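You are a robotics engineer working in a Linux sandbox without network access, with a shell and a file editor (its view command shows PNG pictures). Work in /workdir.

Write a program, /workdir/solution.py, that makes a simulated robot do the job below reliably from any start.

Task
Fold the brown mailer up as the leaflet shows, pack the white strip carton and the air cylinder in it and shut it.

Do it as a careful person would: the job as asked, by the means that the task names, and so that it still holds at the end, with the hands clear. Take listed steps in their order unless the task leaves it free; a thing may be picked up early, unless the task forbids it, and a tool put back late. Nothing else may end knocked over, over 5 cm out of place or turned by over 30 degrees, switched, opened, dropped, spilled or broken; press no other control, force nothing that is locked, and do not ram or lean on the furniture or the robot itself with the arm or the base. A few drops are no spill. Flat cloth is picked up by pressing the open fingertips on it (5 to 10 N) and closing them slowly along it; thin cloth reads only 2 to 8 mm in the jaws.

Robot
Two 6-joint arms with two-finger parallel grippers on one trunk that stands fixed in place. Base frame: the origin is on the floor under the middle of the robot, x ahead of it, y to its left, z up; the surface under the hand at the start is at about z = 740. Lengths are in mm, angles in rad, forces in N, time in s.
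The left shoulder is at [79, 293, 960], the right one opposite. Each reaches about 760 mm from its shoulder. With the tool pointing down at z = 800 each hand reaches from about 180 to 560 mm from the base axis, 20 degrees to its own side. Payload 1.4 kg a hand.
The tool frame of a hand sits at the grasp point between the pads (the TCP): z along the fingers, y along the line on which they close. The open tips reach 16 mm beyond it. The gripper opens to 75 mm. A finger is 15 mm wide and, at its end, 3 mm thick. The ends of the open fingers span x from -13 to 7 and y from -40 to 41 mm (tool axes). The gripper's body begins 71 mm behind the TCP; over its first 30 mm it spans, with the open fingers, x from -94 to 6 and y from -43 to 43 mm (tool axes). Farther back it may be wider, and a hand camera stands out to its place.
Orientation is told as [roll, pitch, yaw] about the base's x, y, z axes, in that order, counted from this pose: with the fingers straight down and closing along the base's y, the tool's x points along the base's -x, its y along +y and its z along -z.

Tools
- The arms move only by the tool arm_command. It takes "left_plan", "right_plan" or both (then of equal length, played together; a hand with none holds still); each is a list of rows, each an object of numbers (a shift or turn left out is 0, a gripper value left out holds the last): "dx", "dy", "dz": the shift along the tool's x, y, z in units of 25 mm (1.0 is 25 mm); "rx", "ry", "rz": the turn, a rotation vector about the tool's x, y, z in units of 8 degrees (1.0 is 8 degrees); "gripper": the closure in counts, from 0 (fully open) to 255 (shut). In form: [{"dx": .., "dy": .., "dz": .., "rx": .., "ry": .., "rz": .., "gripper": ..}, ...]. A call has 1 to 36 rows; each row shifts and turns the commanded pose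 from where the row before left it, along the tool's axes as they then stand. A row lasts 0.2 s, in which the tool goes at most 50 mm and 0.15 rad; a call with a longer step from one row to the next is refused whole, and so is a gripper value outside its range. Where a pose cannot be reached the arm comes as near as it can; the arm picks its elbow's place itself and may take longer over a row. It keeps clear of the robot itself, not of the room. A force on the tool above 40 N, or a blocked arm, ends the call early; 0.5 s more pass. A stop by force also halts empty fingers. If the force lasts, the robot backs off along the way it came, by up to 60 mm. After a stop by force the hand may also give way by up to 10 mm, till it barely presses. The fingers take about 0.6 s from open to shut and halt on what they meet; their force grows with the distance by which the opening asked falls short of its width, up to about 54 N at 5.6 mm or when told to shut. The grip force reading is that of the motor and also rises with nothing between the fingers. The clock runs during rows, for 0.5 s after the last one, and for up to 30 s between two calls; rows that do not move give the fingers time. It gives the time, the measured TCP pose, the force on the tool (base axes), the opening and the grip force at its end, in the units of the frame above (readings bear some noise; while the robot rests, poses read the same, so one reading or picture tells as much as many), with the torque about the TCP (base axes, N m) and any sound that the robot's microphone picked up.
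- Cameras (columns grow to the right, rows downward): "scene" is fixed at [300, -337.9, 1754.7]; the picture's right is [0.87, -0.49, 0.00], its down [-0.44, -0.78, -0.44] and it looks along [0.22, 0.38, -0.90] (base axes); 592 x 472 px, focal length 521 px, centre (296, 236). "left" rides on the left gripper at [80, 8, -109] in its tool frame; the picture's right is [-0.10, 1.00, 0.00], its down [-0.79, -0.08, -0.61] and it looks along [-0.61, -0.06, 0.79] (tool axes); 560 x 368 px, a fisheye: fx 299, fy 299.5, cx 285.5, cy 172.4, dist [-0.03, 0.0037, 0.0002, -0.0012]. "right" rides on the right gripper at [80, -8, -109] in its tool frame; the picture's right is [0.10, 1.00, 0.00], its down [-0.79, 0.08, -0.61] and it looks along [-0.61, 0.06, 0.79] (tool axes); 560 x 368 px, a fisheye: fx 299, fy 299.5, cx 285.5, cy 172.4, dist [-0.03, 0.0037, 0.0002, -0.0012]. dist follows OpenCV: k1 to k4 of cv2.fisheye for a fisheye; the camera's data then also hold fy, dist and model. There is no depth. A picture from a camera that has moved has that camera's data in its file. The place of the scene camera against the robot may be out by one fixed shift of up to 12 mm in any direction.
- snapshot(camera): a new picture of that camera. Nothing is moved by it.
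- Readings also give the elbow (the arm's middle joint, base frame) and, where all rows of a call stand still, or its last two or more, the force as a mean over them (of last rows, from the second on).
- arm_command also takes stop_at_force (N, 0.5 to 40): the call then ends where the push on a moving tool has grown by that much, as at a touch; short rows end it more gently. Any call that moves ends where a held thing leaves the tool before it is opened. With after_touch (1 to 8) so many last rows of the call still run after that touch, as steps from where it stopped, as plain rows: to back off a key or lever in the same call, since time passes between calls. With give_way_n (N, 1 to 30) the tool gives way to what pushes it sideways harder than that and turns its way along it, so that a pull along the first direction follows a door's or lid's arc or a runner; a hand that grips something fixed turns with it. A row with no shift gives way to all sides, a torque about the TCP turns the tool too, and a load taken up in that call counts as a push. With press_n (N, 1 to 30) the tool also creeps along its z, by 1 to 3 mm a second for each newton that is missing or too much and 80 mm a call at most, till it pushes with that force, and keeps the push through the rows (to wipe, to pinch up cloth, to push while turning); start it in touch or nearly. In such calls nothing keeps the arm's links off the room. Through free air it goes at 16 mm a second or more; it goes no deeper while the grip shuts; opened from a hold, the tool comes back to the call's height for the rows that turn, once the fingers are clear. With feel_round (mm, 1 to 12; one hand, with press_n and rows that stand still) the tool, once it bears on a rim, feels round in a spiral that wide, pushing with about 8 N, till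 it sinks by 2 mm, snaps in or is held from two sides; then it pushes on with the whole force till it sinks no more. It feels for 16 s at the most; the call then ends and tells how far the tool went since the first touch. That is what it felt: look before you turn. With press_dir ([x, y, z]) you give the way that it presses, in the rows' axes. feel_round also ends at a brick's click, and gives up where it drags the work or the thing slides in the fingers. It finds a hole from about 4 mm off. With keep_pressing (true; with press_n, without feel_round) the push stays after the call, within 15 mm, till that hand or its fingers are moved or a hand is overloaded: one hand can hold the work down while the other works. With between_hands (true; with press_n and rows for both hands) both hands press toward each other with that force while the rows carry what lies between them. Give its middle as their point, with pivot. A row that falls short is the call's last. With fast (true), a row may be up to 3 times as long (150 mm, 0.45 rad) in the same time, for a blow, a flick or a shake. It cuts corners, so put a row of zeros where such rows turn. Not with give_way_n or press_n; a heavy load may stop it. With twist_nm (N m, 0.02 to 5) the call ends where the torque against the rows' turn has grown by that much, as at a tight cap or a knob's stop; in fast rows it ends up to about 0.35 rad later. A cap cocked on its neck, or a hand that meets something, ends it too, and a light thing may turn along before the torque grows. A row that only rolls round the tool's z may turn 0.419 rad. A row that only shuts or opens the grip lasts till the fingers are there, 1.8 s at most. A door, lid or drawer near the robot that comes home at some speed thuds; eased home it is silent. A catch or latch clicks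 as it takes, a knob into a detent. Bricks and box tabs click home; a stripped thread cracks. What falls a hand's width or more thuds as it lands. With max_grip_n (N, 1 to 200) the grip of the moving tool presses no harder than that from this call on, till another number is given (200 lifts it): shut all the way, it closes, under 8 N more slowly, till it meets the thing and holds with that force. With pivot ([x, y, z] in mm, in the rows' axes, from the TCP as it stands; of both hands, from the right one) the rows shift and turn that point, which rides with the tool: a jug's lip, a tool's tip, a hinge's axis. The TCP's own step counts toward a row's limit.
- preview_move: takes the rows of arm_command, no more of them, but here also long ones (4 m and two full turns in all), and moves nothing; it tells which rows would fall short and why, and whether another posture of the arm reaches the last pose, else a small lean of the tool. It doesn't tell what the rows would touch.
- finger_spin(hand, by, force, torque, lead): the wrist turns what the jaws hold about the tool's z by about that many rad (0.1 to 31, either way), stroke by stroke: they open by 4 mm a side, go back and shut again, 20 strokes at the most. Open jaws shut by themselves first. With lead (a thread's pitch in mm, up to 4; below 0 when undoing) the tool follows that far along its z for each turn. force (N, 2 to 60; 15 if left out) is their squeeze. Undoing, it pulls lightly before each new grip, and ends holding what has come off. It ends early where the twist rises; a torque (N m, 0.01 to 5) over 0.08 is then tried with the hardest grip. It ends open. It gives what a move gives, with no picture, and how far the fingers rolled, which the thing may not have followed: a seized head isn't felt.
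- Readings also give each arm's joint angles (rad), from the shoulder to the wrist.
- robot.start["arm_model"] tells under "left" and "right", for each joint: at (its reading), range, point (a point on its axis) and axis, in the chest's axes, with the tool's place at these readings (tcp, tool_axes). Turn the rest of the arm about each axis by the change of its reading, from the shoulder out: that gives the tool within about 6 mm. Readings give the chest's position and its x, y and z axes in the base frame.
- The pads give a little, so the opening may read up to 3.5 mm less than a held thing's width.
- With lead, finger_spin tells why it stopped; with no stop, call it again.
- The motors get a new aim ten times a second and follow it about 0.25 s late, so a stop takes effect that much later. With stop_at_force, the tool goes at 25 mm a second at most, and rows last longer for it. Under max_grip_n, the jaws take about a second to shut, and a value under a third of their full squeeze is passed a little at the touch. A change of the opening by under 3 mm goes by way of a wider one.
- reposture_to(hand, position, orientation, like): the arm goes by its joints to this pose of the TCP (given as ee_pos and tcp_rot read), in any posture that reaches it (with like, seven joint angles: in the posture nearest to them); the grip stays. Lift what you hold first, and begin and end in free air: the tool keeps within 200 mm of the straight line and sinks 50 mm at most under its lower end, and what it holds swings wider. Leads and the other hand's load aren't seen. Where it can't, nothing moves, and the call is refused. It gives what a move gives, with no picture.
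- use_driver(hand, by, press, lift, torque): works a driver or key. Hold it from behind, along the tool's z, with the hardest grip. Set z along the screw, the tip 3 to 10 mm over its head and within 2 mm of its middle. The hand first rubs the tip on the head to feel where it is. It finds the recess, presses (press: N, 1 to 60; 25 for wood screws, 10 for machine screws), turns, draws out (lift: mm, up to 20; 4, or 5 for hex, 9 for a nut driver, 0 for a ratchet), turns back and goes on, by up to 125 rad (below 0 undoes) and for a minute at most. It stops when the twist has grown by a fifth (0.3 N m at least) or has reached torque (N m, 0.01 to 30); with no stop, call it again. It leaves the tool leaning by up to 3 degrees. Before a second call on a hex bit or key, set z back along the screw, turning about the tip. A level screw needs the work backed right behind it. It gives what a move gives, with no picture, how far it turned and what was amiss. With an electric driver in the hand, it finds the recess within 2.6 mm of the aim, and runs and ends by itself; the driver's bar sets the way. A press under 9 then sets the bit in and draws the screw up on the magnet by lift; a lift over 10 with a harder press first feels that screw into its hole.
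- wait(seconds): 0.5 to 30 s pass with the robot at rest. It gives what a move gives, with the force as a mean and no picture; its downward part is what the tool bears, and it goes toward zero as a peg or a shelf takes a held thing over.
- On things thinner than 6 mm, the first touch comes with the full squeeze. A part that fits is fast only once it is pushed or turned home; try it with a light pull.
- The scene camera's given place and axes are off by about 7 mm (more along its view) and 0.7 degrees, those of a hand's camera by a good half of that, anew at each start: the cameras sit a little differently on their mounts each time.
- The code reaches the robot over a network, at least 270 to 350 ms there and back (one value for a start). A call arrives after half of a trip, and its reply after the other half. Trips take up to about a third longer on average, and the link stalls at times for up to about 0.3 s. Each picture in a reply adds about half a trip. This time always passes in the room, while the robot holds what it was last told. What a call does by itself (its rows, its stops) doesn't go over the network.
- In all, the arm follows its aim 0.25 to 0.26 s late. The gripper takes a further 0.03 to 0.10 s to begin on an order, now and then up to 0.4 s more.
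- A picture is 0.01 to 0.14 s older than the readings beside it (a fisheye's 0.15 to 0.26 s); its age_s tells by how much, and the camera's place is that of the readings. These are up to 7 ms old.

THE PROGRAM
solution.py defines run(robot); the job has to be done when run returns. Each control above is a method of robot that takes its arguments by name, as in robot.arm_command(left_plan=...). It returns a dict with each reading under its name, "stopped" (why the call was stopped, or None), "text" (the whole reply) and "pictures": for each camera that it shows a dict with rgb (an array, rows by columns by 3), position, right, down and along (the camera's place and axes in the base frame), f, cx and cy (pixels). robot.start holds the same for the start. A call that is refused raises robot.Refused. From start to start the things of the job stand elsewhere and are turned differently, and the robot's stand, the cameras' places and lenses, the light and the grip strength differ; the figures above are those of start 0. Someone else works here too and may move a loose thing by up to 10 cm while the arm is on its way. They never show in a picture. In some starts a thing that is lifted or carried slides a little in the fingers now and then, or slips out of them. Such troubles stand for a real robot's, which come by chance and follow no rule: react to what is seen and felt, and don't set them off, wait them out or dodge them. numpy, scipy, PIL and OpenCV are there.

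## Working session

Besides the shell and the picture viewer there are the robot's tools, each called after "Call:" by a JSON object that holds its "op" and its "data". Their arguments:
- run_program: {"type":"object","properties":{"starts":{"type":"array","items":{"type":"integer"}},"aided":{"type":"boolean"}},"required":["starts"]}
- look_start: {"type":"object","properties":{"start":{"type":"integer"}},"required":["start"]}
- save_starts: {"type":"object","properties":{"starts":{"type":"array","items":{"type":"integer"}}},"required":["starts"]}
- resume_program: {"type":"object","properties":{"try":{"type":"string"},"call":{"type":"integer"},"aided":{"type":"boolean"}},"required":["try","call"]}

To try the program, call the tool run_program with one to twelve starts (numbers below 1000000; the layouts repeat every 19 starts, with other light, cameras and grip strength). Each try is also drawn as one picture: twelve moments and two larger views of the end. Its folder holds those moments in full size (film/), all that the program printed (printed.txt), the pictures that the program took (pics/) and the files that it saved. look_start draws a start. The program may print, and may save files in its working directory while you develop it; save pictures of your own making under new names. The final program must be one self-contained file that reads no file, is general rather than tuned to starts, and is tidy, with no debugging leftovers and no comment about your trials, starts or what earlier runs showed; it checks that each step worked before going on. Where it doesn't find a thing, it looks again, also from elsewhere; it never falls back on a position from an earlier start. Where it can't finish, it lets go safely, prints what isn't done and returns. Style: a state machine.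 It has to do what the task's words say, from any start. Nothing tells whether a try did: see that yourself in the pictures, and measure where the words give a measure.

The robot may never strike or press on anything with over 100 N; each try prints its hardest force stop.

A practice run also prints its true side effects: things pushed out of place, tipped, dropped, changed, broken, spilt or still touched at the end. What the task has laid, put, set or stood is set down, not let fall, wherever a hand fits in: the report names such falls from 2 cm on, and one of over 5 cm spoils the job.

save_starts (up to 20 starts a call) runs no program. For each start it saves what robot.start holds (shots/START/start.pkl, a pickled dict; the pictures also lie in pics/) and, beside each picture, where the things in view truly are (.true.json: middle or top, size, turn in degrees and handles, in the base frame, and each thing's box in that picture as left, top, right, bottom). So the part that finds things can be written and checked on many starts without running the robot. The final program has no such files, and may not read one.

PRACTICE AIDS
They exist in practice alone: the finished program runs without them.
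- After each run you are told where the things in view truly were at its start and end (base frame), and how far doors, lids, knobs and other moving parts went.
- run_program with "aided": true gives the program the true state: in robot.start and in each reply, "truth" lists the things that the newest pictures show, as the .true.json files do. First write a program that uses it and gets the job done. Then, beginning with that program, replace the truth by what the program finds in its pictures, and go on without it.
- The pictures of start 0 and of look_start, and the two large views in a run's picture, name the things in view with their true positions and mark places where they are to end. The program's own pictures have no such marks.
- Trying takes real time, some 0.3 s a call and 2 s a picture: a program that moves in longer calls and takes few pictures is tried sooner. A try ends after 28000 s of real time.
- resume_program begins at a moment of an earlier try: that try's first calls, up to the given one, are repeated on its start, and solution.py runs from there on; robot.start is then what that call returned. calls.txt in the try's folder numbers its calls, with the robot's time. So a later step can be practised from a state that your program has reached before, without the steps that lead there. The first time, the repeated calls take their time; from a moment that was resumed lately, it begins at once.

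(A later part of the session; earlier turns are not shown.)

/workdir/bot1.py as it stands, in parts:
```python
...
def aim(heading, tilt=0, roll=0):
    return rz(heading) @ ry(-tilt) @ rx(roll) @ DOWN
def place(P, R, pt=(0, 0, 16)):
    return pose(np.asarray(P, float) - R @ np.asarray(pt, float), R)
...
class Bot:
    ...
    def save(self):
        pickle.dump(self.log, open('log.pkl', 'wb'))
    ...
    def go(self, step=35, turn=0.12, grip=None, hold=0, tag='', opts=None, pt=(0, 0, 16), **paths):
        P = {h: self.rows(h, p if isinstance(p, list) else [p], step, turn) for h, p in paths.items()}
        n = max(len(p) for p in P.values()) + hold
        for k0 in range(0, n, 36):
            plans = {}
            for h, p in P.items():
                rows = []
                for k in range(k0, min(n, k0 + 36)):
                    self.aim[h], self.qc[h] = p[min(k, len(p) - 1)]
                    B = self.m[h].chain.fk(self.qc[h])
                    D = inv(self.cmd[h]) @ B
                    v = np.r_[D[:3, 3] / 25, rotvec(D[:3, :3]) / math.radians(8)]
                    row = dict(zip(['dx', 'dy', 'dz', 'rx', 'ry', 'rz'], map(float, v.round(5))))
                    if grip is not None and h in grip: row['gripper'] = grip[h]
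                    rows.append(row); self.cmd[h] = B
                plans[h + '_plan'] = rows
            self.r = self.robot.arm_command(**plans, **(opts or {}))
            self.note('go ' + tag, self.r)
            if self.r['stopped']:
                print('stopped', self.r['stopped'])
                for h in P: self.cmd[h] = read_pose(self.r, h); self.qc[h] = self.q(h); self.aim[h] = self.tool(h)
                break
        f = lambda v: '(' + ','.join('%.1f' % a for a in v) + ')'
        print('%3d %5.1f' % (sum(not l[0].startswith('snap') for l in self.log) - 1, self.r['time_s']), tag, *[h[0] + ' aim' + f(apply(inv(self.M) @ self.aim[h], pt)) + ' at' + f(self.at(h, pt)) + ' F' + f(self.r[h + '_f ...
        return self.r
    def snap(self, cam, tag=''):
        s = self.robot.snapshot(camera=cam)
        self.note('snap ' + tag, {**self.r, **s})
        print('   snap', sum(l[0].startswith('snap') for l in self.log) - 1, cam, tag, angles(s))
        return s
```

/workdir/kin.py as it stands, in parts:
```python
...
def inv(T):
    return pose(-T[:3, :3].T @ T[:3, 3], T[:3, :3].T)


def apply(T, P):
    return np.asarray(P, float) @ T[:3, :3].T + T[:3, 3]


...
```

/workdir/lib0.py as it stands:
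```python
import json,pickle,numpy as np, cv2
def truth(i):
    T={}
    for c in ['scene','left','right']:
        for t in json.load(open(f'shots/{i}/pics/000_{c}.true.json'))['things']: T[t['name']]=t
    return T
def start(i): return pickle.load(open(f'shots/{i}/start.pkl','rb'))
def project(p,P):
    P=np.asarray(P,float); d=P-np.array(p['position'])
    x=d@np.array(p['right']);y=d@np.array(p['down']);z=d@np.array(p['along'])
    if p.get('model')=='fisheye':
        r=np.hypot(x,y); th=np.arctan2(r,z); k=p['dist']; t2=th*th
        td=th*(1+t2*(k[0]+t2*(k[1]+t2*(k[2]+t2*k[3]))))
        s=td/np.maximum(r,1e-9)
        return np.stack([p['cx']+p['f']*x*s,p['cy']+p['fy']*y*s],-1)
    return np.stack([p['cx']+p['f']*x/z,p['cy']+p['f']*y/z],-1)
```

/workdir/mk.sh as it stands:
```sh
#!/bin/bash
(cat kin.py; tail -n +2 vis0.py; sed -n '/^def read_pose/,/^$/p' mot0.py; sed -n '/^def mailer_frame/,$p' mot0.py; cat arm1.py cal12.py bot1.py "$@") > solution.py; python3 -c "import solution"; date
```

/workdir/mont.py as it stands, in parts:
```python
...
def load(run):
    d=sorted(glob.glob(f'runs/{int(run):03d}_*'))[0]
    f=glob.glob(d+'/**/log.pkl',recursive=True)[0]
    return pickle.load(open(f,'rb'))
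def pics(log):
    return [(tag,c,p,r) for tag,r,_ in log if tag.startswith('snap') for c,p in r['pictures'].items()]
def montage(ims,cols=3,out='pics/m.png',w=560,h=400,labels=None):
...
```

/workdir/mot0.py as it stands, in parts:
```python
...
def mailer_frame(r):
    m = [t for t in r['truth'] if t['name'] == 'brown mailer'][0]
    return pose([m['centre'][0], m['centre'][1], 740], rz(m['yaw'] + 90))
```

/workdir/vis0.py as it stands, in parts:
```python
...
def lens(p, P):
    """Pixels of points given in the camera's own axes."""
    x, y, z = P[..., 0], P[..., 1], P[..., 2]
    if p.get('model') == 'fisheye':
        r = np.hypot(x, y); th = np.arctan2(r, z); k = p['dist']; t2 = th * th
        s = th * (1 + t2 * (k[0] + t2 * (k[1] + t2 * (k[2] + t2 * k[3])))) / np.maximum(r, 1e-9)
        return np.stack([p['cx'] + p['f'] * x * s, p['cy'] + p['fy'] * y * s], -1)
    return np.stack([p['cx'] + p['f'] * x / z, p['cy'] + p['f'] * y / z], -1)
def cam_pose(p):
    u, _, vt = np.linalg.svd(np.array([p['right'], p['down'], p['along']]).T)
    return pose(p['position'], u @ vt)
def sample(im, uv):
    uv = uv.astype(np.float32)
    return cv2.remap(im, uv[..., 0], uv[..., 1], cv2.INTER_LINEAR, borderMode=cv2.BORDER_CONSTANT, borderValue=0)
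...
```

Call:
{"op": "run_program", "data": {"starts": [12], "aided": true}}

```text
start 12: the program ran to its end; ended at 43 s after 25 calls; force stops 0; side effects: spares box is still touched; picture: runs/005_start12/film.png
truly, at the start (base frame, mm): brown mailer middle [295.0, -13.0, 741.0], turned -88.0 degrees; white strip carton middle [498.0, -335.0, 750.0], turned -36.0 degrees; brown mailer inside top [299.0, -12.0, 743.0], turned -88.0 degrees; air cylinder middle [407.0, 323.0, 749.0], turned 85.0 degrees; green plug gauge middle [432.0, -528.0, 782.0], turned -90.0 degrees; red plug gauge middle [432.0, -458.0, 782.0], turned -90.0 degrees; yellow oil bottle middle [462.0, -602.0, 790.0], turned -90.0 degrees; brown mailer left outer wall middle [290.0, 122.0, 741.0], turned to -0.0 degrees (shut 90.0, open 0.0); brown mailer left wall top middle [289.0, 157.0, 741.0], turned to 0.0 degrees (shut 90.0, open 0.0); brown mailer left back ear middle [380.0, 116.0, 741.0], turned to 0.0 degrees (shut 90.0, open 0.0); brown mailer left inner wall middle [288.0, 191.0, 741.0], turned to 0.0 degrees (shut 90.0, open 0.0); brown mailer left front ear middle [202.0, 111.0, 741.0], turned to -0.0 degrees (shut 90.0, open 0.0); brown mailer back wall middle [385.0, -10.0, 741.0], turned to -0.0 degrees (shut 90.0, open 0.0); brown mailer left lid wing middle [471.0, 108.0, 741.0], turned to 0.0 degrees (shut 90.0, open 0.0); brown mailer front wall middle [204.0, -15.0, 741.0], turned to 0.0 degrees (shut 90.0, open 0.0); brown mailer lid middle [474.0, -7.0, 741.0], turned to -0.0 degrees (shut 90.0, open 0.0)
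truly, at the end (base frame, mm): brown mailer middle [295.0, -15.0, 741.0], turned -89.0 degrees; white strip carton middle [498.0, -335.0, 750.0], turned -36.0 degrees; brown mailer inside top [299.0, -15.0, 743.0], turned -89.0 degrees; air cylinder middle [407.0, 323.0, 749.0], turned 85.0 degrees; brown mailer left front ear middle [203.0, 110.0, 742.0], turned to -0.0 degrees (shut 90.0, open 0.0); brown mailer back wall middle [386.0, -13.0, 741.0], turned to 0.0 degrees (shut 90.0, open 0.0); brown mailer right back ear middle [387.0, -139.0, 742.0], turned to 0.0 degrees (shut 90.0, open 0.0); brown mailer right outer wall middle [298.0, -150.0, 741.0], turned to 0.0 degrees (shut 90.0, open 0.0); brown mailer left outer wall middle [292.0, 120.0, 741.0], turned to -0.0 degrees (shut 90.0, open 0.0); brown mailer left wall top middle [292.0, 155.0, 742.0], turned to 0.9 degrees (shut 90.0, open 0.0); brown mailer left inner wall middle [291.0, 189.0, 743.0], turned to 1.0 degrees (shut 90.0, open 0.0); brown mailer right wall top middle [299.0, -184.0, 742.0], turned to -0.0 degrees (shut 90.0, open 0.0); brown mailer right lid wing middle [478.0, -126.0, 741.0], turned to 0.0 degrees (shut 90.0, open 0.0); brown mailer lid middle [475.0, -11.0, 742.0], turned to -0.0 degrees (shut 90.0, open 0.0); brown mailer front wall middle [205.0, -17.0, 742.0], turned to 0.1 degrees (shut 90.0, open 0.0); brown mailer right inner wall middle [300.0, -219.0, 742.0], turned to -0.0 degrees (shut 90.0, open 0.0)
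truly, parts that move: brown mailer left outer wall turns from 90 (shut) to 0 (open) degrees: -0 at the start, -0 to 4.1 on the way, -0 at the end; brown mailer left wall top turns from 90 (shut) to 0 (open) degrees: 0 at the start, 0 to 2.7 on the way, 0.9 at the end; brown mailer left back ear turns from 90 (shut) to 0 (open) degrees: 0 at the start, 0 to 0 on the way, 0 at the end; brown mailer left inner wall turns from 90 (shut) to 0 (open) degrees: 0 at the start, 0 to 2.4 on the way, 1 at the end; brown mailer left front ear turns from 90 (shut) to 0 (open) degrees: -0 at the start, -0 to -0 on the way, -0 at the end; brown mailer back wall turns from 90 (shut) to 0 (open) degrees: -0 at the start, -0 to 0.7 on the way, 0 at the end; brown mailer left lid wing turns from 90 (shut) to 0 (open) degrees: 0 at the start, 0 to 4.9 on the way, 0.7 at the end; brown mailer front wall turns from 90 (shut) to 0 (open) degrees: 0 at the start, 0 to 0.1 on the way, 0.1 at the end
/workdir/runs/005_start12 True
  1   3.8  l aim(85.0,172.9,42.1) at(80.2,169.9,40.8) F(-0.8,-0.7,0.1) r aim(60.0,-60.0,40.0) at(61.7,-59.7,40.0) F(0.1,0.6,0.8) M(295,-13,741,2,t0)
   snap 0 scene  M(295,-13,741,2,t0)
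  2   6.1 press r aim(57.0,-60.0,-20.0) at(59.3,-57.9,2.2) F(-0.8,-1.5,11.7) l aim(85.0,168.0,-4.0) at(83.6,168.8,-1.4) F(0.3,1.2,1.0) M(295,-13,741,2,t0)
  3   8.2 a in l aim(85.0,145.0,-3.0) at(88.4,156.4,-0.8) F(0.4,7.0,4.1) M(295,-13,741,2,t0)
  4  10.2 a up l aim(85.0,140.0,14.0) at(84.4,142.7,9.0) F(0.4,0.1,-0.4) M(296,-14,741,1,t0)
   snap 1 left  M(296,-14,741,1,t0)
  5  12.2 a out l aim(85.0,175.0,14.0) at(84.3,173.9,12.8) F(-1.7,-1.4,1.1) M(296,-14,741,1,t0)
  6  14.2  l aim(190.0,165.0,20.0) at(189.4,167.2,21.3) F(-5.6,-1.0,1.2) M(296,-14,741,1,t0)
  7  15.9 b down l aim(190.0,160.0,-4.0) at(191.0,162.2,-0.5) F(-3.2,0.8,2.0) M(296,-14,741,1,t0)
  8  18.1 b in l aim(190.0,135.0,-3.0) at(192.6,142.4,-1.2) F(-3.4,2.9,3.2) M(296,-14,741,1,t0)
  9  20.2 b up l aim(190.0,130.0,14.0) at(193.8,140.5,6.4) F(1.7,1.8,-1.2) M(296,-14,741,1,t0) Lw=5
   snap 2 left  M(296,-14,741,1,t0) Lw=5
 10  22.1 b out l aim(190.0,165.0,14.0) at(188.5,165.2,11.2) F(-1.2,-0.6,-0.4) M(296,-14,741,1,t0)
 11  25.4  l aim(0.0,250.0,30.0) at(1.1,248.2,28.3) F(2.7,-1.6,-1.6) M(296,-14,741,1,t0)
 12  27.2 c down l aim(0.0,248.0,-4.0) at(2.4,246.9,-0.6) F(-1.2,1.6,3.9) M(296,-14,741,1,t0)
 13  29.5 c in l aim(0.0,222.0,-3.0) at(0.0,233.5,-0.4) F(0.4,3.1,3.2) M(296,-14,741,1,t0)
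 14  31.9 c up l aim(-0.0,220.0,18.0) at(-3.3,231.7,14.6) F(0.6,2.4,-1.0) M(295,-15,741,1,t0) Li=2 Lt=3 Lo=4
   snap 3 left  M(295,-15,741,1,t0) Li=2 Lt=3 Lo=4
 15  33.9 c out l aim(-0.0,255.0,20.0) at(-1.1,255.8,19.5) F(1.8,-1.2,-0.3) M(295,-15,741,1,t0) Li=1
 16  35.9  l aim(-85.0,172.0,25.0) at(-83.4,171.2,25.2) F(0.1,0.9,1.3) M(295,-15,741,1,t0) Li=1
 17  37.3 d down l aim(-85.0,168.0,-4.0) at(-85.2,169.0,11.0) F(1.5,2.4,3.3) M(295,-15,741,1,t0) Li=1
 18  39.4 d in l aim(-85.0,145.0,-3.0) at(-87.7,146.6,13.3) F(-0.7,0.4,1.4) M(295,-15,741,1,t0) Li=1
 19  41.4 d up l aim(-85.0,142.0,14.0) at(-86.1,144.2,28.7) F(0.7,0.5,-1.1) M(295,-15,741,1,t0) Li=1
   snap 4 left  M(295,-15,741,1,t0) Li=1
   snap 5 scene  M(295,-15,741,1,t0) Li=1
```

```bash
cd /workdir; cat > e4.py <<'E'

def run(robot):
    b = Bot(robot)
    try:
        b.M = mailer_frame(robot.start)
        Rr = aim(90, 0)
        R = aim(0, 0, -8); pt = (0, 0, 16)
        b.go(left=place((85, 175, 40), R, pt), right=place((60, -40, 40), Rr), grip={'left': 255})
        b.snap('scene')
        b.go(right=place((60, -40, -25), Rr), left=place((85, 168, -4), R, pt), step=12, tag='press', pt=pt)
        b.go(left=place((85, 142, -3), R, pt), step=4, tag='in', pt=pt)
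        def arc(a0, a1, x=85, y0=100, L=55, pre=lambda a: max(0, 13 - a / 4), lap=lambda a: min(15, a / 4)):
            return [place((x, y0 + L * math.cos(math.radians(a)) - pre(a), L * math.sin(math.radians(a)) - lap(a)), R, pt) for a in np.arange(a0, a1 + .1, 5)]
        b.go(left=arc(5, 20), step=3, tag='20')
        b.go(left=arc(25, 40), step=4, tag='40')
        b.snap('left')
        b.go(left=arc(45, 60), step=6, tag='60')
        b.go(left=arc(65, 90), step=6, tag='90')
        b.snap('left')
        for y, z in ((150, 35), (80, 35), (150, 35), (80, 35), (65, 18), (100, 45), (150, 45), (100, 30), (60, 25), (60, 8)):
            b.go(left=place((85, y, z), R, pt), step=12, tag='to')
            if y == 150: b.go(left=place((85, y, z), R, pt), hold=10, tag='wait')
        b.go(left=place((85, 60, 8), R, pt), hold=15, tag='hold')
        b.go(left=[place((85, 90, 60), R, pt), place((85, 150, 60), R, pt)], step=12, tag='off')
        b.go(left=place((85, 150, 60), R, pt), hold=25, tag='wait')
        b.snap('left'); b.snap('scene')
        # side wall
        b.go(left=[place((0, 250, 60), R, pt), place((0, 248, 15), R, pt)], pt=pt)
        b.go(left=place((0, 248, -4), R, pt), step=8, tag='c down', pt=pt)
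        b.go(left=place((0, 222, -3), R, pt), step=4, tag='c in', pt=pt)
        for a in (10, 20, 30, 40, 50, 60, 75, 90):
            b.go(left=arc(a, a, 0, 103, 132, lambda a: max(0, 13 - a / 4), lambda a: min(25, a / 3)), step=5, tag='side %d' % a)
        b.snap('left'); b.snap('scene')
        b.go(left=place((0, 240, 100), R, pt), step=15, tag='off', hold=5)
        b.snap('left'); b.snap('scene')
    finally:
        b.save()
E
./mk.sh e4.py
```

```text
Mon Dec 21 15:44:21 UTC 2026
```

Call:
{"op": "run_program", "data": {"starts": [12], "aided": true}}

```text
start 12: the program ran to its end; ended at 84 s after 44 calls; force stops 0; side effects: spares box is still touched; picture: runs/006_start12/film.png
truly, at the start (base frame, mm): brown mailer middle [295.0, -13.0, 741.0], turned -88.0 degrees; white strip carton middle [498.0, -335.0, 750.0], turned -36.0 degrees; brown mailer inside top [299.0, -12.0, 743.0], turned -88.0 degrees; air cylinder middle [407.0, 323.0, 749.0], turned 85.0 degrees; green plug gauge middle [432.0, -528.0, 782.0], turned -90.0 degrees; red plug gauge middle [432.0, -458.0, 782.0], turned -90.0 degrees; yellow oil bottle middle [462.0, -602.0, 790.0], turned -90.0 degrees; brown mailer left outer wall middle [290.0, 122.0, 741.0], turned to -0.0 degrees (shut 90.0, open 0.0); brown mailer left wall top middle [289.0, 157.0, 741.0], turned to 0.0 degrees (shut 90.0, open 0.0); brown mailer left back ear middle [380.0, 116.0, 741.0], turned to 0.0 degrees (shut 90.0, open 0.0); brown mailer left inner wall middle [288.0, 191.0, 741.0], turned to 0.0 degrees (shut 90.0, open 0.0); brown mailer left front ear middle [202.0, 111.0, 741.0], turned to -0.0 degrees (shut 90.0, open 0.0); brown mailer back wall middle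 [385.0, -10.0, 741.0], turned to -0.0 degrees (shut 90.0, open 0.0); brown mailer left lid wing middle [471.0, 108.0, 741.0], turned to 0.0 degrees (shut 90.0, open 0.0); brown mailer front wall middle [204.0, -15.0, 741.0], turned to 0.0 degrees (shut 90.0, open 0.0); brown mailer lid middle [474.0, -7.0, 741.0], turned to -0.0 degrees (shut 90.0, open 0.0)
truly, at the end (base frame, mm): brown mailer middle [295.0, -13.0, 741.0], turned -88.0 degrees; white strip carton middle [498.0, -335.0, 750.0], turned -36.0 degrees; brown mailer inside top [299.0, -12.0, 743.0], turned -88.0 degrees; air cylinder middle [407.0, 323.0, 749.0], turned 85.0 degrees; brown mailer back wall middle [385.0, -10.0, 741.0], turned to 0.0 degrees (shut 90.0, open 0.0); brown mailer right back ear middle [388.0, -136.0, 741.0], turned to 0.0 degrees (shut 90.0, open 0.0); brown mailer right outer wall middle [299.0, -148.0, 741.0], turned to 0.0 degrees (shut 90.0, open 0.0); brown mailer lid middle [474.0, -7.0, 742.0], turned to -0.0 degrees (shut 90.0, open 0.0); brown mailer right lid wing middle [478.0, -122.0, 741.0], turned to 0.0 degrees (shut 90.0, open 0.0); brown mailer left inner wall middle [288.0, 191.0, 742.0], turned to -0.0 degrees (shut 90.0, open 0.0); brown mailer right wall top middle [300.0, -182.0, 742.0], turned to -0.0 degrees (shut 90.0, open 0.0); brown mailer front wall middle [204.0, -15.0, 741.0], turned to 0.0 degrees (shut 90.0, open 0.0); brown mailer left wall top middle [289.0, 157.0, 742.0], turned to -0.0 degrees (shut 90.0, open 0.0); brown mailer left back ear middle [380.0, 116.0, 742.0], turned to 1.1 degrees (shut 90.0, open 0.0); brown mailer right front ear middle [210.0, -141.0, 741.0], turned to 0.0 degrees (shut 90.0, open 0.0); brown mailer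 right inner wall middle [301.0, -217.0, 742.0], turned to -0.0 degrees (shut 90.0, open 0.0)
truly, parts that move: brown mailer left outer wall turns from 90 (shut) to 0 (open) degrees: -0 at the start, -0 to -0 on the way, 0 at the end; brown mailer left wall top turns from 90 (shut) to 0 (open) degrees: 0 at the start, 0 to 0 on the way, -0 at the end; brown mailer left back ear turns from 90 (shut) to 0 (open) degrees: 0 at the start, 0 to 1.2 on the way, 1.1 at the end; brown mailer left inner wall turns from 90 (shut) to 0 (open) degrees: 0 at the start, 0 to 0 on the way, -0 at the end; brown mailer left front ear turns from 90 (shut) to 0 (open) degrees: -0 at the start, -0 to -0 on the way, -0 at the end; brown mailer back wall turns from 90 (shut) to 0 (open) degrees: -0 at the start, -0 to -0 on the way, 0 at the end; brown mailer left lid wing turns from 90 (shut) to 0 (open) degrees: 0 at the start, 0 to 0 on the way, -0 at the end; brown mailer front wall turns from 90 (shut) to 0 (open) degrees: 0 at the start, 0 to 0 on the way, 0 at the end
.8,-0.1) M(295,-13,741,2,t0) LBe=1
 14  32.6 to l aim(85.0,65.0,18.0) at(83.9,98.3,17.8) F(-4.2,2.5,0.5) M(295,-13,741,2,t0) LBe=1
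 15  34.2 to l aim(85.0,100.0,45.0) at(84.5,129.0,41.5) F(1.0,-1.7,-1.9) M(295,-13,741,2,t0) LBe=1
 16  36.1 to l aim(85.0,150.0,45.0) at(85.6,182.3,39.9) F(2.2,-0.7,0.6) M(295,-13,741,2,t0) LBe=1
 17  39.1 wait l aim(85.0,150.0,45.0) at(85.9,182.1,40.6) F(0.1,-0.7,-0.7) M(295,-13,741,2,t0) LBe=1
 18  41.0 to l aim(85.0,100.0,30.0) at(84.1,133.6,30.0) F(-4.0,2.7,1.6) M(295,-13,741,2,t0) LBe=1
 19  42.5 to l aim(85.0,60.0,25.0) at(86.3,105.4,26.9) F(-4.2,3.0,0.5) M(295,-13,741,2,t0) LBe=1
 20  43.7 to l aim(85.0,60.0,8.0) at(86.6,104.3,10.5) F(-1.6,1.0,1.2) M(295,-13,741,2,t0) LBe=1
 21  47.8 hold l aim(85.0,60.0,8.0) at(86.6,104.3,10.5) F(-0.5,0.1,0.3) M(295,-13,741,2,t0) LBe=1
 22  50.9 off l aim(85.0,150.0,60.0) at(83.6,194.2,58.5) F(3.5,-1.2,-1.5) M(295,-13,741,2,t0) LBe=1
 23  57.0 wait l aim(85.0,150.0,60.0) at(83.7,194.5,58.4) F(1.0,-0.3,0.9) M(295,-13,741,2,t0) LBe=1
   snap 3 left  M(295,-13,741,2,t0) LBe=1
   snap 4 scene  M(295,-13,741,2,t0) LBe=1
 24  60.0  l aim(-0.0,248.0,15.0) at(-1.4,295.3,16.4) F(0.3,-0.6,-0.3) M(295,-13,741,2,t0) LBe=1
 25  61.4 c down l aim(-0.0,248.0,-4.0) at(-0.8,294.7,-0.2) F(-0.7,0.7,6.4) M(295,-13,741,2,t0) LBe=1
 26  63.6 c in l aim(-0.0,222.0,-3.0) at(-1.2,290.6,-0.4) F(-2.5,6.3,4.4) M(295,-13,741,2,t0) LBe=1
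 27  65.5 side 10 l aim(-0.0,222.5,19.6) at(-3.1,271.1,17.6) F(0.9,1.0,-1.8) M(295,-13,741,2,t0) LBe=1
 28  67.1 side 20 l aim(0.0,219.0,38.5) at(-1.3,268.7,36.6) F(0.3,-0.2,0.3) M(295,-13,741,2,t0) LBe=1
 29  68.8 side 30 l aim(0.0,211.8,56.0) at(-2.6,261.8,53.8) F(1.0,-0.5,-1.6) M(295,-13,741,2,t0) LBe=1
 30  70.4 side 40 l aim(0.0,201.1,71.5) at(-1.0,248.4,69.4) F(0.1,0.7,-1.5) M(295,-13,741,2,t0) LBe=1
 31  72.0 side 50 l aim(-0.0,187.3,84.5) at(-2.3,235.4,82.9) F(-0.2,0.3,-1.0) M(295,-13,741,2,t0) LBe=1
 32  73.9 side 60 l aim(0.0,169.0,94.3) at(-0.5,216.6,93.0) F(-0.6,0.8,-1.5) M(295,-13,741,2,t0) LBe=1
 33  76.1 side 75 l aim(-0.0,137.2,102.5) at(1.8,184.5,102.5) F(-2.8,2.3,-0.9) M(295,-13,741,2,t0) LBe=1
 34  78.4 side 90 l aim(0.0,103.0,107.0) at(-0.2,149.4,107.6) F(-0.9,0.7,-0.5) M(295,-13,741,2,t0) LBe=1
   snap 5 left  M(295,-13,741,2,t0) LBe=1
   snap 6 scene  M(295,-13,741,2,t0) LBe=1
 35  83.2 off l aim(-0.0,240.0,100.0) at(2.2,286.9,98.8) F(-0.3,-1.0,-0.1) M(295,-13,741,2,t0) LBe=1
   snap 7 left  M(295,-13,741,2,t0) LBe=1
   snap 8 scene  M(295,-13,741,2,t0) LBe=1
```

```bash
cd /workdir; head -12 runs/006*/printed.txt
```

```text
  1   4.0  l aim(85.0,175.0,40.0) at(84.4,171.3,41.5) F(-0.7,-0.1,0.5) r aim(60.0,-40.0,40.0) at(62.2,-39.7,40.3) F(-4.3,-3.5,1.5) M(295,-13,741,2,t0)
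   snap 0 scene  M(295,-13,741,2,t0)
  2   6.5 press r aim(60.0,-40.0,-25.0) at(62.8,-38.9,2.2) F(0.0,-0.9,12.4) l aim(85.0,168.0,-4.0) at(86.6,168.9,-0.6) F(0.8,0.4,2.4) M(295,-13,741,2,t0)
  3   8.8 in l aim(85.0,142.0,-3.0) at(85.5,154.3,-0.6) F(-0.8,3.2,1.8) M(295,-13,741,2,t0)
  4  11.5 20 l aim(85.0,143.7,13.8) at(83.3,147.5,10.2) F(-0.7,0.6,-0.2) M(295,-13,741,2,t0) LBe=1
  5  13.1 40 l aim(85.0,139.1,25.4) at(84.2,142.3,21.4) F(-1.1,0.3,-0.7) M(295,-13,741,2,t0) LBe=1
   snap 1 left  M(295,-13,741,2,t0) LBe=1
  6  15.2 60 l aim(85.0,127.5,32.6) at(84.2,130.2,29.0) F(0.0,0.0,-0.6) M(295,-13,741,2,t0) LBe=1
  7  17.1 90 l aim(85.0,100.0,40.0) at(85.2,113.1,37.8) F(-0.1,1.0,-0.3) M(295,-13,741,2,t0) LBe=1
   snap 2 left  M(295,-13,741,2,t0) LBe=1
  8  19.4 to l aim(85.0,150.0,35.0) at(87.0,160.8,32.8) F(1.0,-1.1,0.8) M(295,-13,741,2,t0) LBe=1
  9  22.4 wait l aim(85.0,150.0,35.0) at(87.0,160.7,32.8) F(1.0,-0.6,0.3) M(295,-13,741,2,t0) LBe=1
```

```bash
cd /workdir; python3 - <<'E'
from mont import *
for run in (5,6):
    log=load(run); base=set(log[0][1].keys())
    for i,(tag,r,_) in enumerate(log):
        ex={k:v for k,v in r.items() if k not in base and 'allow' not in k and 'mean' not in k and k!='taken'}
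        if ex and tag.startswith('go'): print(run,tag,ex)
P=pics(load(5))+pics(load(6))
montage([P[i][2]['rgb'] for i in (2,3,4,5,8,10)],3)
E
```

```text
5 go d down {'left hand out of reach, approached as far as the arm can': "row 3 (row 3: the arm would meet the robot's body; short by 8.0 mm and 0.0 rad)"}
6 go 90 {'left hand out of reach, approached as far as the arm can': 'row 5 (row 5: the arm would meet the other arm; short by 5.0 mm and 0.0 rad)'}
6 go to {'left hand out of reach, approached as far as the arm can': 'row 5 (row 5: the arm would meet the other arm; short by 9.0 mm and 0.0 rad)'}
6 go to {'left hand out of reach, approached as far as the arm can': 'row 3 (row 3: the arm would meet the other arm; short by 4.0 mm and 0.0 rad)'}
```

View /workdir/pics/m.png

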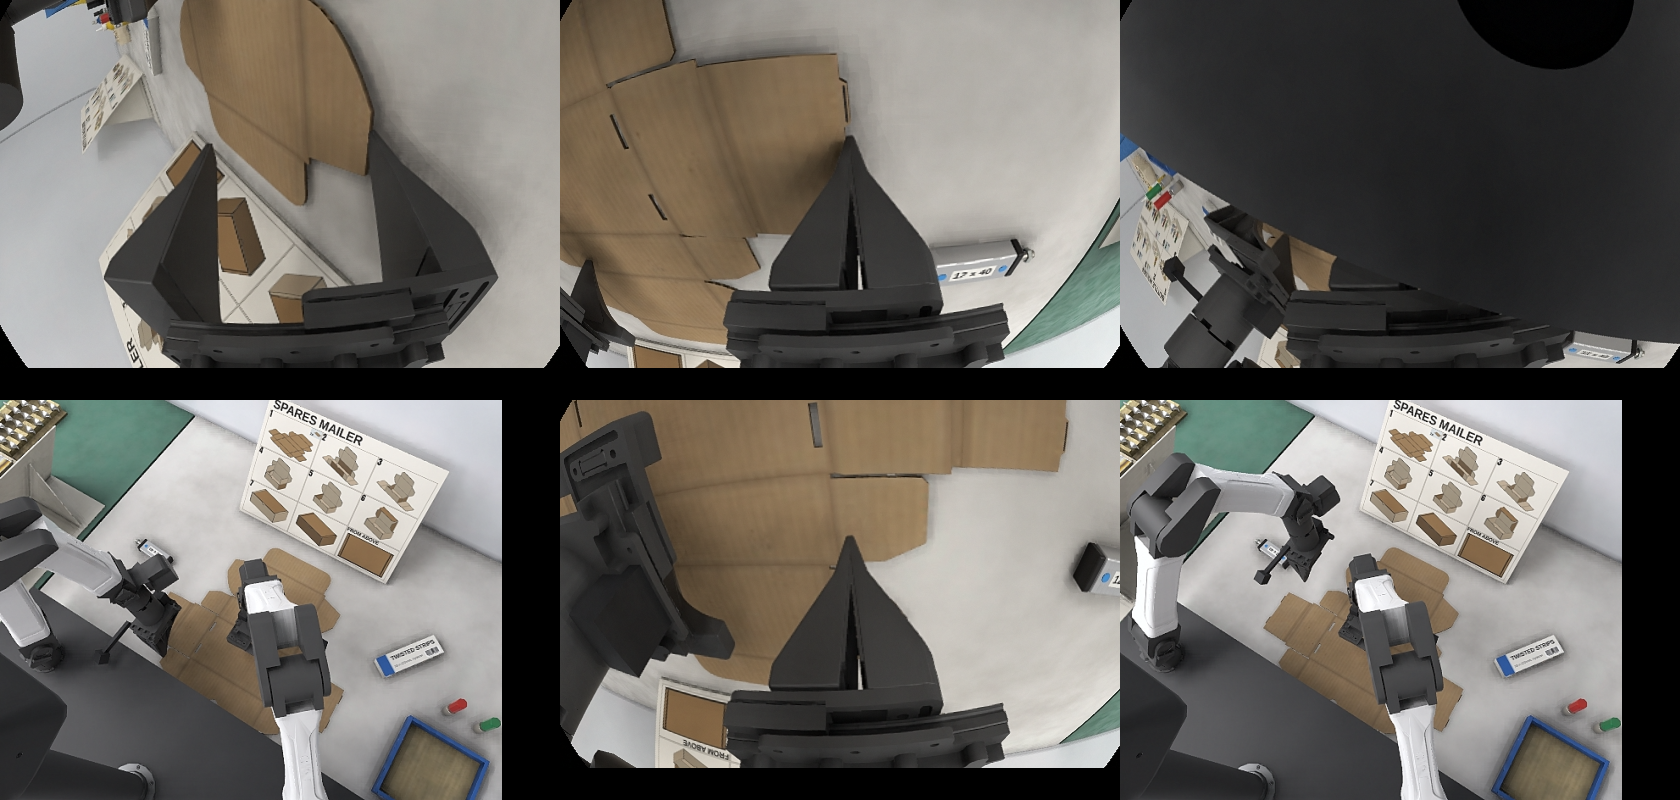

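```bash
cd /workdir; cat > t7.py <<'E'
from vis0 import *
from mont import *
from lib0 import start,truth
out=[];lab=[]
for i in range(19):
    p=start(i)['pictures']['scene']; X=inv(cam_pose(p)); S=0.4
    Y,Xg=np.meshgrid(np.arange(600,-600,-1/S),np.arange(900,50,-1/S))
    im=sample(p['rgb'],lens(p,apply(X,np.stack([Xg,Y,Y*0+740],-1))))
    for v in range(100,900,100):
        y=int((900-v)*S); cv2.line(im,(0,y),(14,y),(255,0,0),1);cv2.line(im,(235,y),(245,y),(255,0,0),1); cv2.putText(im,str(v),(16,y+4),0,.35,(255,0,0))
    out.append(im);lab.append(str(i))
montage(out,4,w=480,h=340,labels=lab)
E
python3 t7.py
```

```text
(no output)
```

View /workdir/pics/m.png

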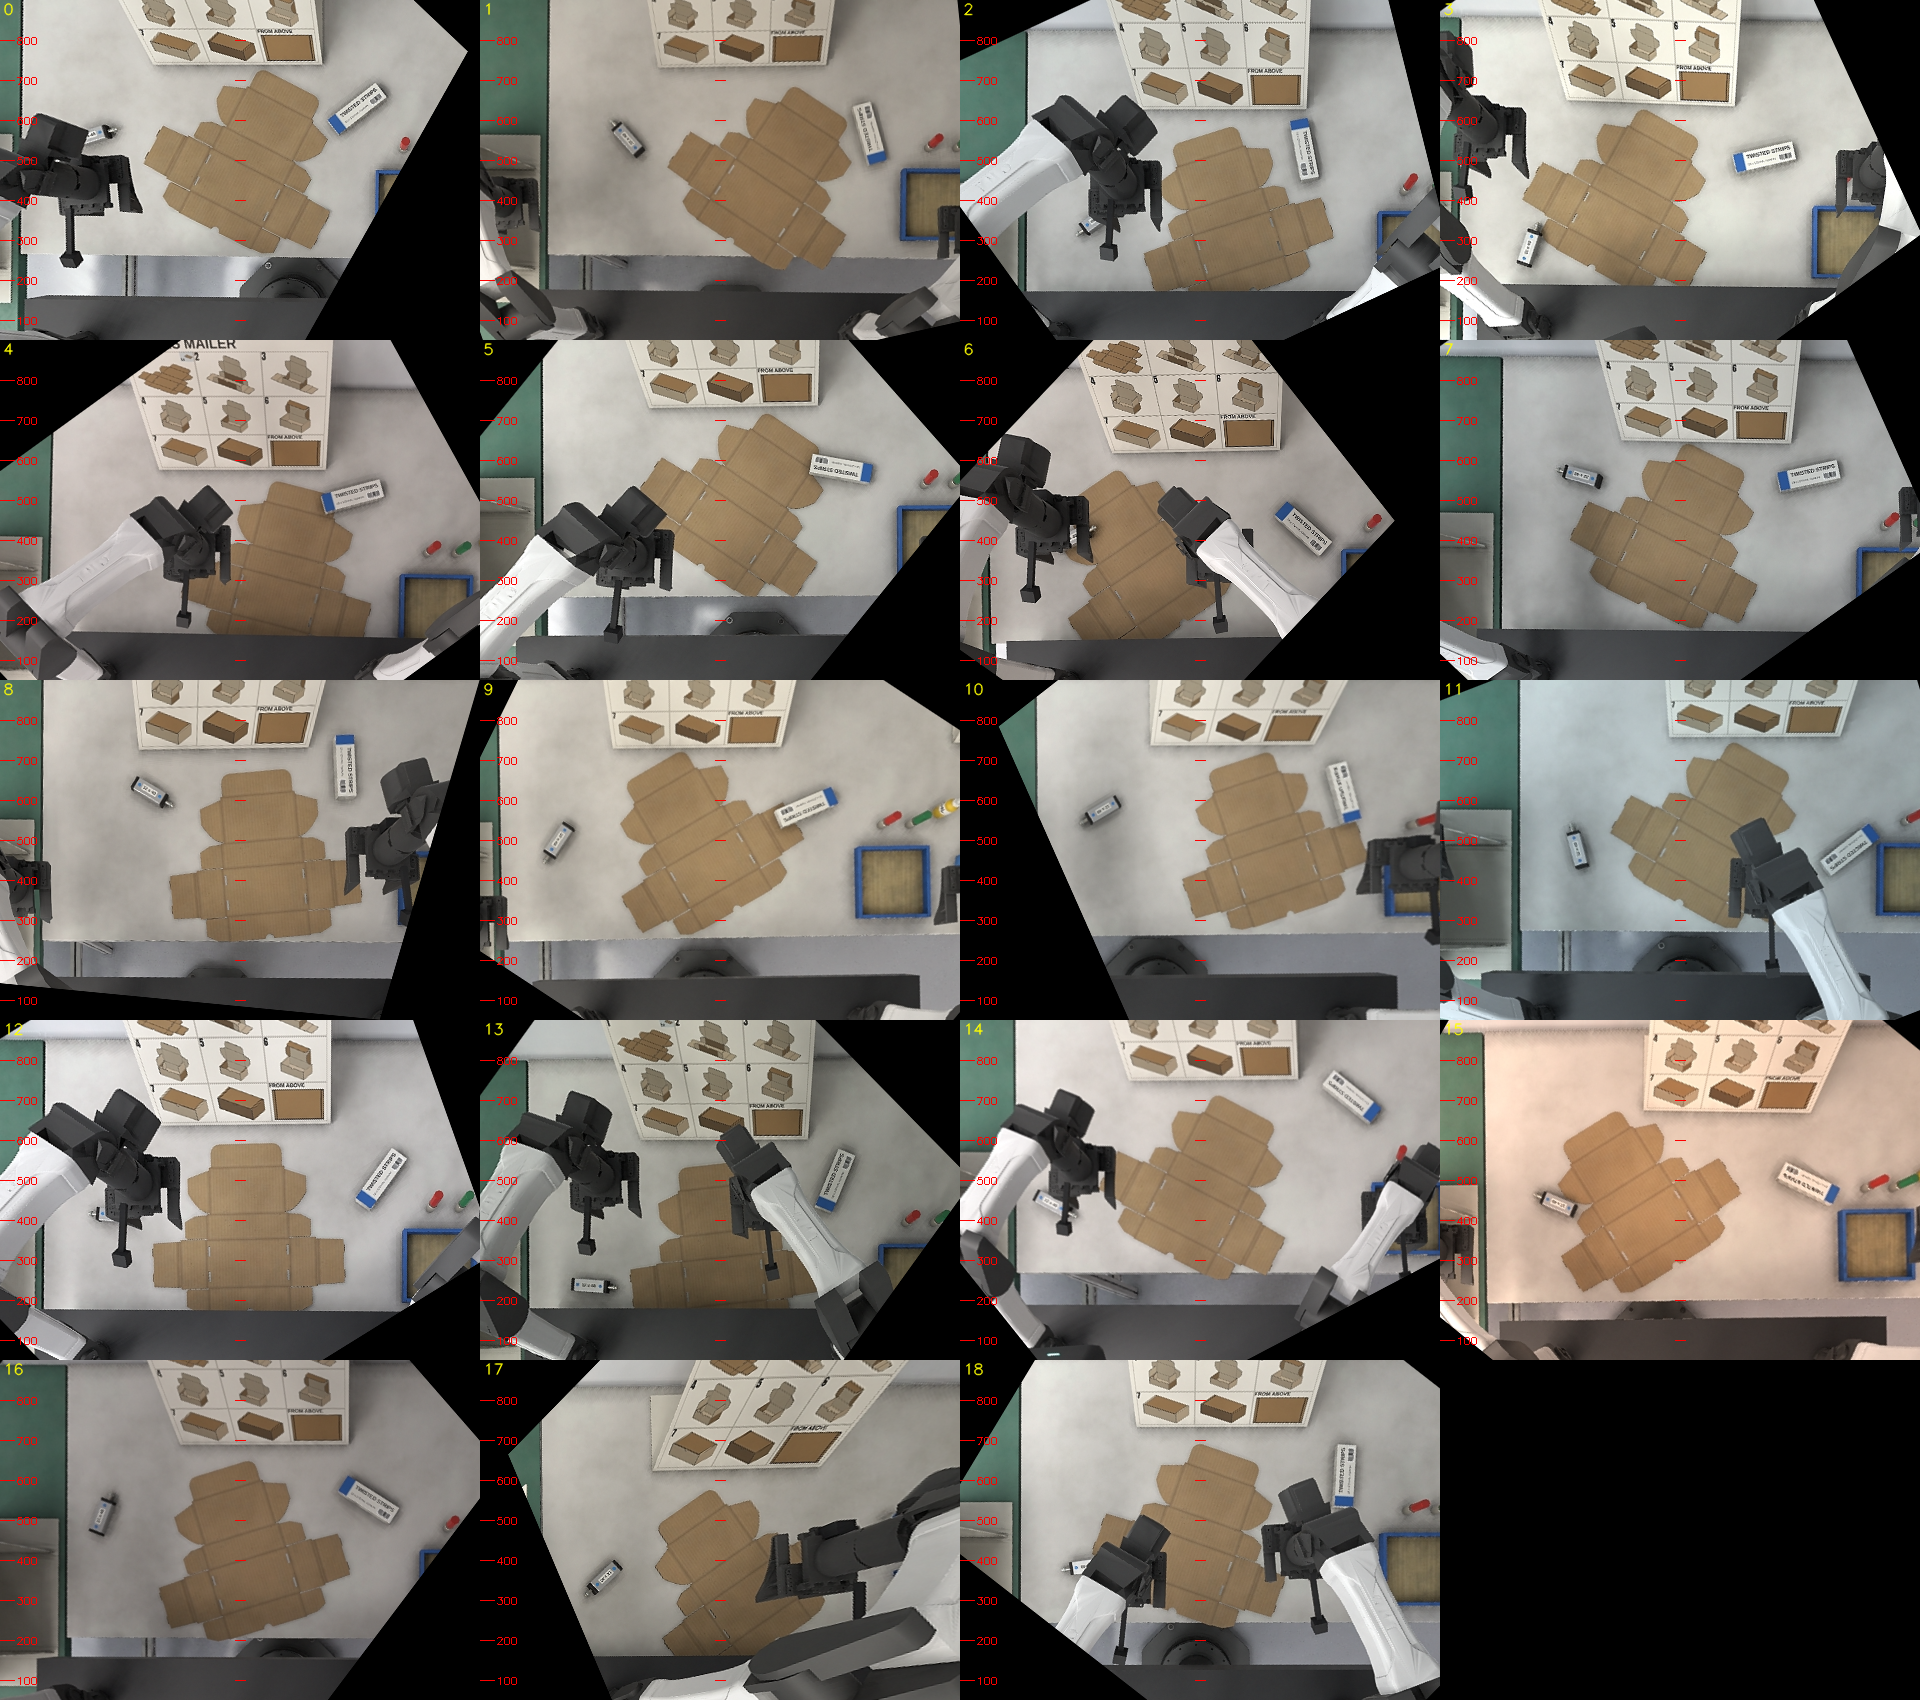

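```bash
cd /workdir; python3 - <<'E'
s=open('bot1.py').read()
s=s.replace("""            if self.r['stopped']:
                print('stopped', self.r['stopped'])
""","""            short = [k[:5] + v for k, v in self.r.items() if 'out of reach' in k]
            if self.r['stopped'] or short:
                print('STOPPED', self.r['stopped'], short)
""")
open('bot1.py','w').write(s)
E
cat > e5.py <<'E'

def run(robot):
    b = Bot(robot)
    try:
        b.M = mailer_frame(robot.start)
        Rr = aim(-20, 0, 15)
        R = aim(0); pt = (0, 0, 16)
        b.go(left=place((0, 250, 30), R, pt), right=place((10, -70, 40), Rr), grip={'left': 255, 'right': 255})
        b.snap('scene')
        b.go(right=place((10, -70, -25), Rr), left=place((0, 248, -4), R, pt), step=12, tag='press', pt=pt)
        def arc(a0, a1, x=85, y0=100, L=55, pre=lambda a: max(0, 13 - a / 4), lap=lambda a: min(15, a / 4)):
            return [place((x, y0 + L * math.cos(math.radians(a)) - pre(a), L * math.sin(math.radians(a)) - lap(a)), R, pt) for a in np.arange(a0, a1 + .1, 5)]
        b.go(left=place((0, 222, -3), R, pt), step=4, tag='c in', pt=pt)
        for a in (7, 14, 20, 30, 40, 50, 60):
            b.go(left=arc(a, a, 0, 103, 132, lambda a: max(0, 13 - a / 6), lambda a: min(25, a / 3)), step=4, tag='side %d' % a)
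        b.snap('left')
        for y, z in ((150, 80), (120, 70), (100, 60), (220, 60), (220, 60), (100, 55), (75, 45), (60, 35), (200, 45), (200, 45)):
            b.go(left=place((0, y, z), R, pt), step=12, tag='to', hold=2)
            if y in (100, 60): b.snap('left')
        b.snap('left'); b.snap('scene')
    finally:
        b.save()
E
./mk.sh e5.py
```

```text
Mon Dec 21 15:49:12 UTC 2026
```

Call:
{"op": "run_program", "data": {"starts": [12], "aided": true}}

```text
start 12: the program ran to its end; ended at 46 s after 27 calls; force stops 0; side effects: spares box is still touched; picture: runs/007_start12/film.png
truly, at the start (base frame, mm): brown mailer middle [295.0, -13.0, 741.0], turned -88.0 degrees; white strip carton middle [498.0, -335.0, 750.0], turned -36.0 degrees; brown mailer inside top [299.0, -12.0, 743.0], turned -88.0 degrees; air cylinder middle [407.0, 323.0, 749.0], turned 85.0 degrees; green plug gauge middle [432.0, -528.0, 782.0], turned -90.0 degrees; red plug gauge middle [432.0, -458.0, 782.0], turned -90.0 degrees; yellow oil bottle middle [462.0, -602.0, 790.0], turned -90.0 degrees; brown mailer left outer wall middle [290.0, 122.0, 741.0], turned to -0.0 degrees (shut 90.0, open 0.0); brown mailer left wall top middle [289.0, 157.0, 741.0], turned to 0.0 degrees (shut 90.0, open 0.0); brown mailer left back ear middle [380.0, 116.0, 741.0], turned to 0.0 degrees (shut 90.0, open 0.0); brown mailer left inner wall middle [288.0, 191.0, 741.0], turned to 0.0 degrees (shut 90.0, open 0.0); brown mailer left front ear middle [202.0, 111.0, 741.0], turned to -0.0 degrees (shut 90.0, open 0.0); brown mailer back wall middle [385.0, -10.0, 741.0], turned to -0.0 degrees (shut 90.0, open 0.0); brown mailer left lid wing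 middle [471.0, 108.0, 741.0], turned to 0.0 degrees (shut 90.0, open 0.0); brown mailer front wall middle [204.0, -15.0, 741.0], turned to 0.0 degrees (shut 90.0, open 0.0); brown mailer lid middle [474.0, -7.0, 741.0], turned to -0.0 degrees (shut 90.0, open 0.0)
truly, at the end (base frame, mm): brown mailer middle [295.0, -11.0, 741.0], turned -88.0 degrees; white strip carton middle [498.0, -335.0, 750.0], turned -36.0 degrees; brown mailer inside top [299.0, -11.0, 743.0], turned -88.0 degrees; air cylinder middle [407.0, 323.0, 749.0], turned 85.0 degrees; brown mailer left inner wall middle [289.0, 193.0, 742.0], turned to 0.1 degrees (shut 90.0, open 0.0); brown mailer left wall top middle [290.0, 159.0, 742.0], turned to 0.1 degrees (shut 90.0, open 0.0); brown mailer right outer wall middle [299.0, -146.0, 742.0], turned to 0.0 degrees (shut 90.0, open 0.0); brown mailer left outer wall middle [291.0, 124.0, 742.0], turned to 0.1 degrees (shut 90.0, open 0.0); brown mailer right back ear middle [388.0, -134.0, 742.0], turned to 0.0 degrees (shut 90.0, open 0.0); brown mailer right wall top middle [300.0, -181.0, 742.0], turned to -0.0 degrees (shut 90.0, open 0.0); brown mailer back wall middle [386.0, -8.0, 741.0], turned to 0.0 degrees (shut 90.0, open 0.0); brown mailer right front ear middle [210.0, -140.0, 742.0], turned to 0.0 degrees (shut 90.0, open 0.0); brown mailer left front ear middle [202.0, 112.0, 742.0], turned to -0.0 degrees (shut 90.0, open 0.0); brown mailer front wall middle [205.0, -14.0, 742.0], turned to 0.0 degrees (shut 90.0, open 0.0); brown mailer left back ear middle [380.0, 118.0, 742.0], turned to 0.0 degrees (shut 90.0, open 0.0); brown mailer right inner wall middle [302.0, -215.0, 742.0], turned to -0.0 degrees (shut 90.0, open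 0.0)
truly, parts that move: brown mailer left outer wall turns from 90 (shut) to 0 (open) degrees: -0 at the start, -0 to 6.6 on the way, 0.1 at the end; brown mailer left wall top turns from 90 (shut) to 0 (open) degrees: 0 at the start, 0 to 4.7 on the way, 0.1 at the end; brown mailer left back ear turns from 90 (shut) to 0 (open) degrees: 0 at the start, 0 to 0 on the way, 0 at the end; brown mailer left inner wall turns from 90 (shut) to 0 (open) degrees: 0 at the start, 0 to 4.3 on the way, 0.1 at the end; brown mailer left front ear turns from 90 (shut) to 0 (open) degrees: -0 at the start, -0 to -0 on the way, -0 at the end; brown mailer back wall turns from 90 (shut) to 0 (open) degrees: -0 at the start, -0 to -0 on the way, 0 at the end; brown mailer left lid wing turns from 90 (shut) to 0 (open) degrees: 0 at the start, 0 to 0 on the way, 0 at the end; brown mailer front wall turns from 90 (shut) to 0 (open) degrees: 0 at the start, 0 to 0 on the way, 0 at the end
  1   3.6  l aim(-0.0,250.0,30.0) at(-1.5,246.1,30.3) F(0.3,-0.8,0.3) r aim(10.0,-70.0,40.0) at(8.8,-69.1,42.2) F(-3.8,-1.9,2.0) M(295,-13,741,2,t0)
   snap 0 scene  M(295,-13,741,2,t0)
  2   6.2 press r aim(10.0,-70.0,-25.0) at(11.9,-67.1,2.7) F(-2.6,-6.4,20.3) l aim(-0.0,248.0,-4.0) at(0.3,246.2,-0.4) F(-0.1,0.1,1.4) M(295,-12,741,2,t0)
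  3   8.4 c in l aim(-0.0,222.0,-3.0) at(-2.0,235.0,-0.4) F(-1.5,4.1,3.1) M(295,-12,741,2,t0)
  4  10.2 side 7 l aim(-0.0,222.2,13.8) at(-2.9,234.7,11.5) F(-0.1,2.4,-0.8) M(295,-12,741,2,t0) Li=2 Lt=2 Lo=3
  5  11.9 side 14 l aim(-0.0,220.4,27.3) at(-3.0,232.1,24.7) F(0.3,3.5,-1.4) M(295,-12,741,2,t0) Li=4 Lt=5 Lo=7
  6  13.3 side 20 l aim(-0.0,217.4,38.5) at(-0.8,221.5,36.3) F(2.1,0.3,-1.4) M(295,-12,741,2,t0)
  7  15.2 side 30 l aim(-0.0,209.3,56.0) at(-1.7,212.2,54.9) F(0.8,0.2,-1.6) M(295,-12,741,2,t0)
  8  17.0 side 40 l aim(-0.0,197.8,71.5) at(0.7,200.6,70.4) F(-0.2,0.1,-1.4) M(295,-12,741,2,t0)
  9  18.9 side 50 l aim(-0.0,183.2,84.5) at(1.3,185.3,84.1) F(-2.7,1.3,-0.2) M(295,-12,741,2,t0)
 10  20.8 side 60 l aim(-0.0,166.0,94.3) at(-0.3,166.8,93.5) F(-1.1,0.0,0.7) M(295,-12,741,2,t0)
   snap 1 left  M(295,-12,741,2,t0)
 11  22.9 to l aim(-0.0,150.0,80.0) at(-0.8,151.8,80.1) F(0.2,0.9,-0.6) M(295,-12,741,2,t0)
 12  24.7 to l aim(-0.0,120.0,70.0) at(0.5,122.5,69.6) F(-1.0,1.2,1.2) M(295,-12,741,2,t0)
 13  26.3 to l aim(-0.0,100.0,60.0) at(-1.3,102.2,60.8) F(-1.5,1.2,-0.3) M(295,-12,741,2,t0)
   snap 2 left  M(295,-12,741,2,t0)
 14  30.2 to l aim(-0.0,220.0,60.0) at(-0.2,219.8,57.8) F(0.7,-1.2,-0.6) M(295,-12,741,2,t0)
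 15  31.7 to l aim(-0.0,220.0,60.0) at(-0.2,219.8,57.8) F(1.4,-0.7,0.8) M(295,-12,741,2,t0)
 16  35.1 to l aim(-0.0,100.0,55.0) at(-0.8,99.6,55.1) F(-0.8,2.1,0.3) M(295,-11,741,2,t0)
   snap 3 left  M(295,-11,741,2,t0)
 17  37.4 to l aim(-0.0,75.0,45.0) at(-2.2,77.8,44.1) F(-0.4,1.2,0.1) M(295,-11,741,2,t0)
 18  39.1 to l aim(-0.0,60.0,35.0) at(-1.4,61.9,35.3) F(-0.5,1.2,0.5) M(295,-11,741,2,t0)
   snap 4 left  M(295,-11,741,2,t0)
 19  43.2 to l aim(-0.0,200.0,45.0) at(-1.6,198.7,42.7) F(0.5,-1.2,0.2) M(295,-11,741,2,t0)
 20  44.7 to l aim(-0.0,200.0,45.0) at(-1.6,198.7,42.7) F(0.9,-1.1,-0.5) M(295,-11,741,2,t0)
   snap 5 left  M(295,-11,741,2,t0)
   snap 6 scene  M(295,-11,741,2,t0)
```

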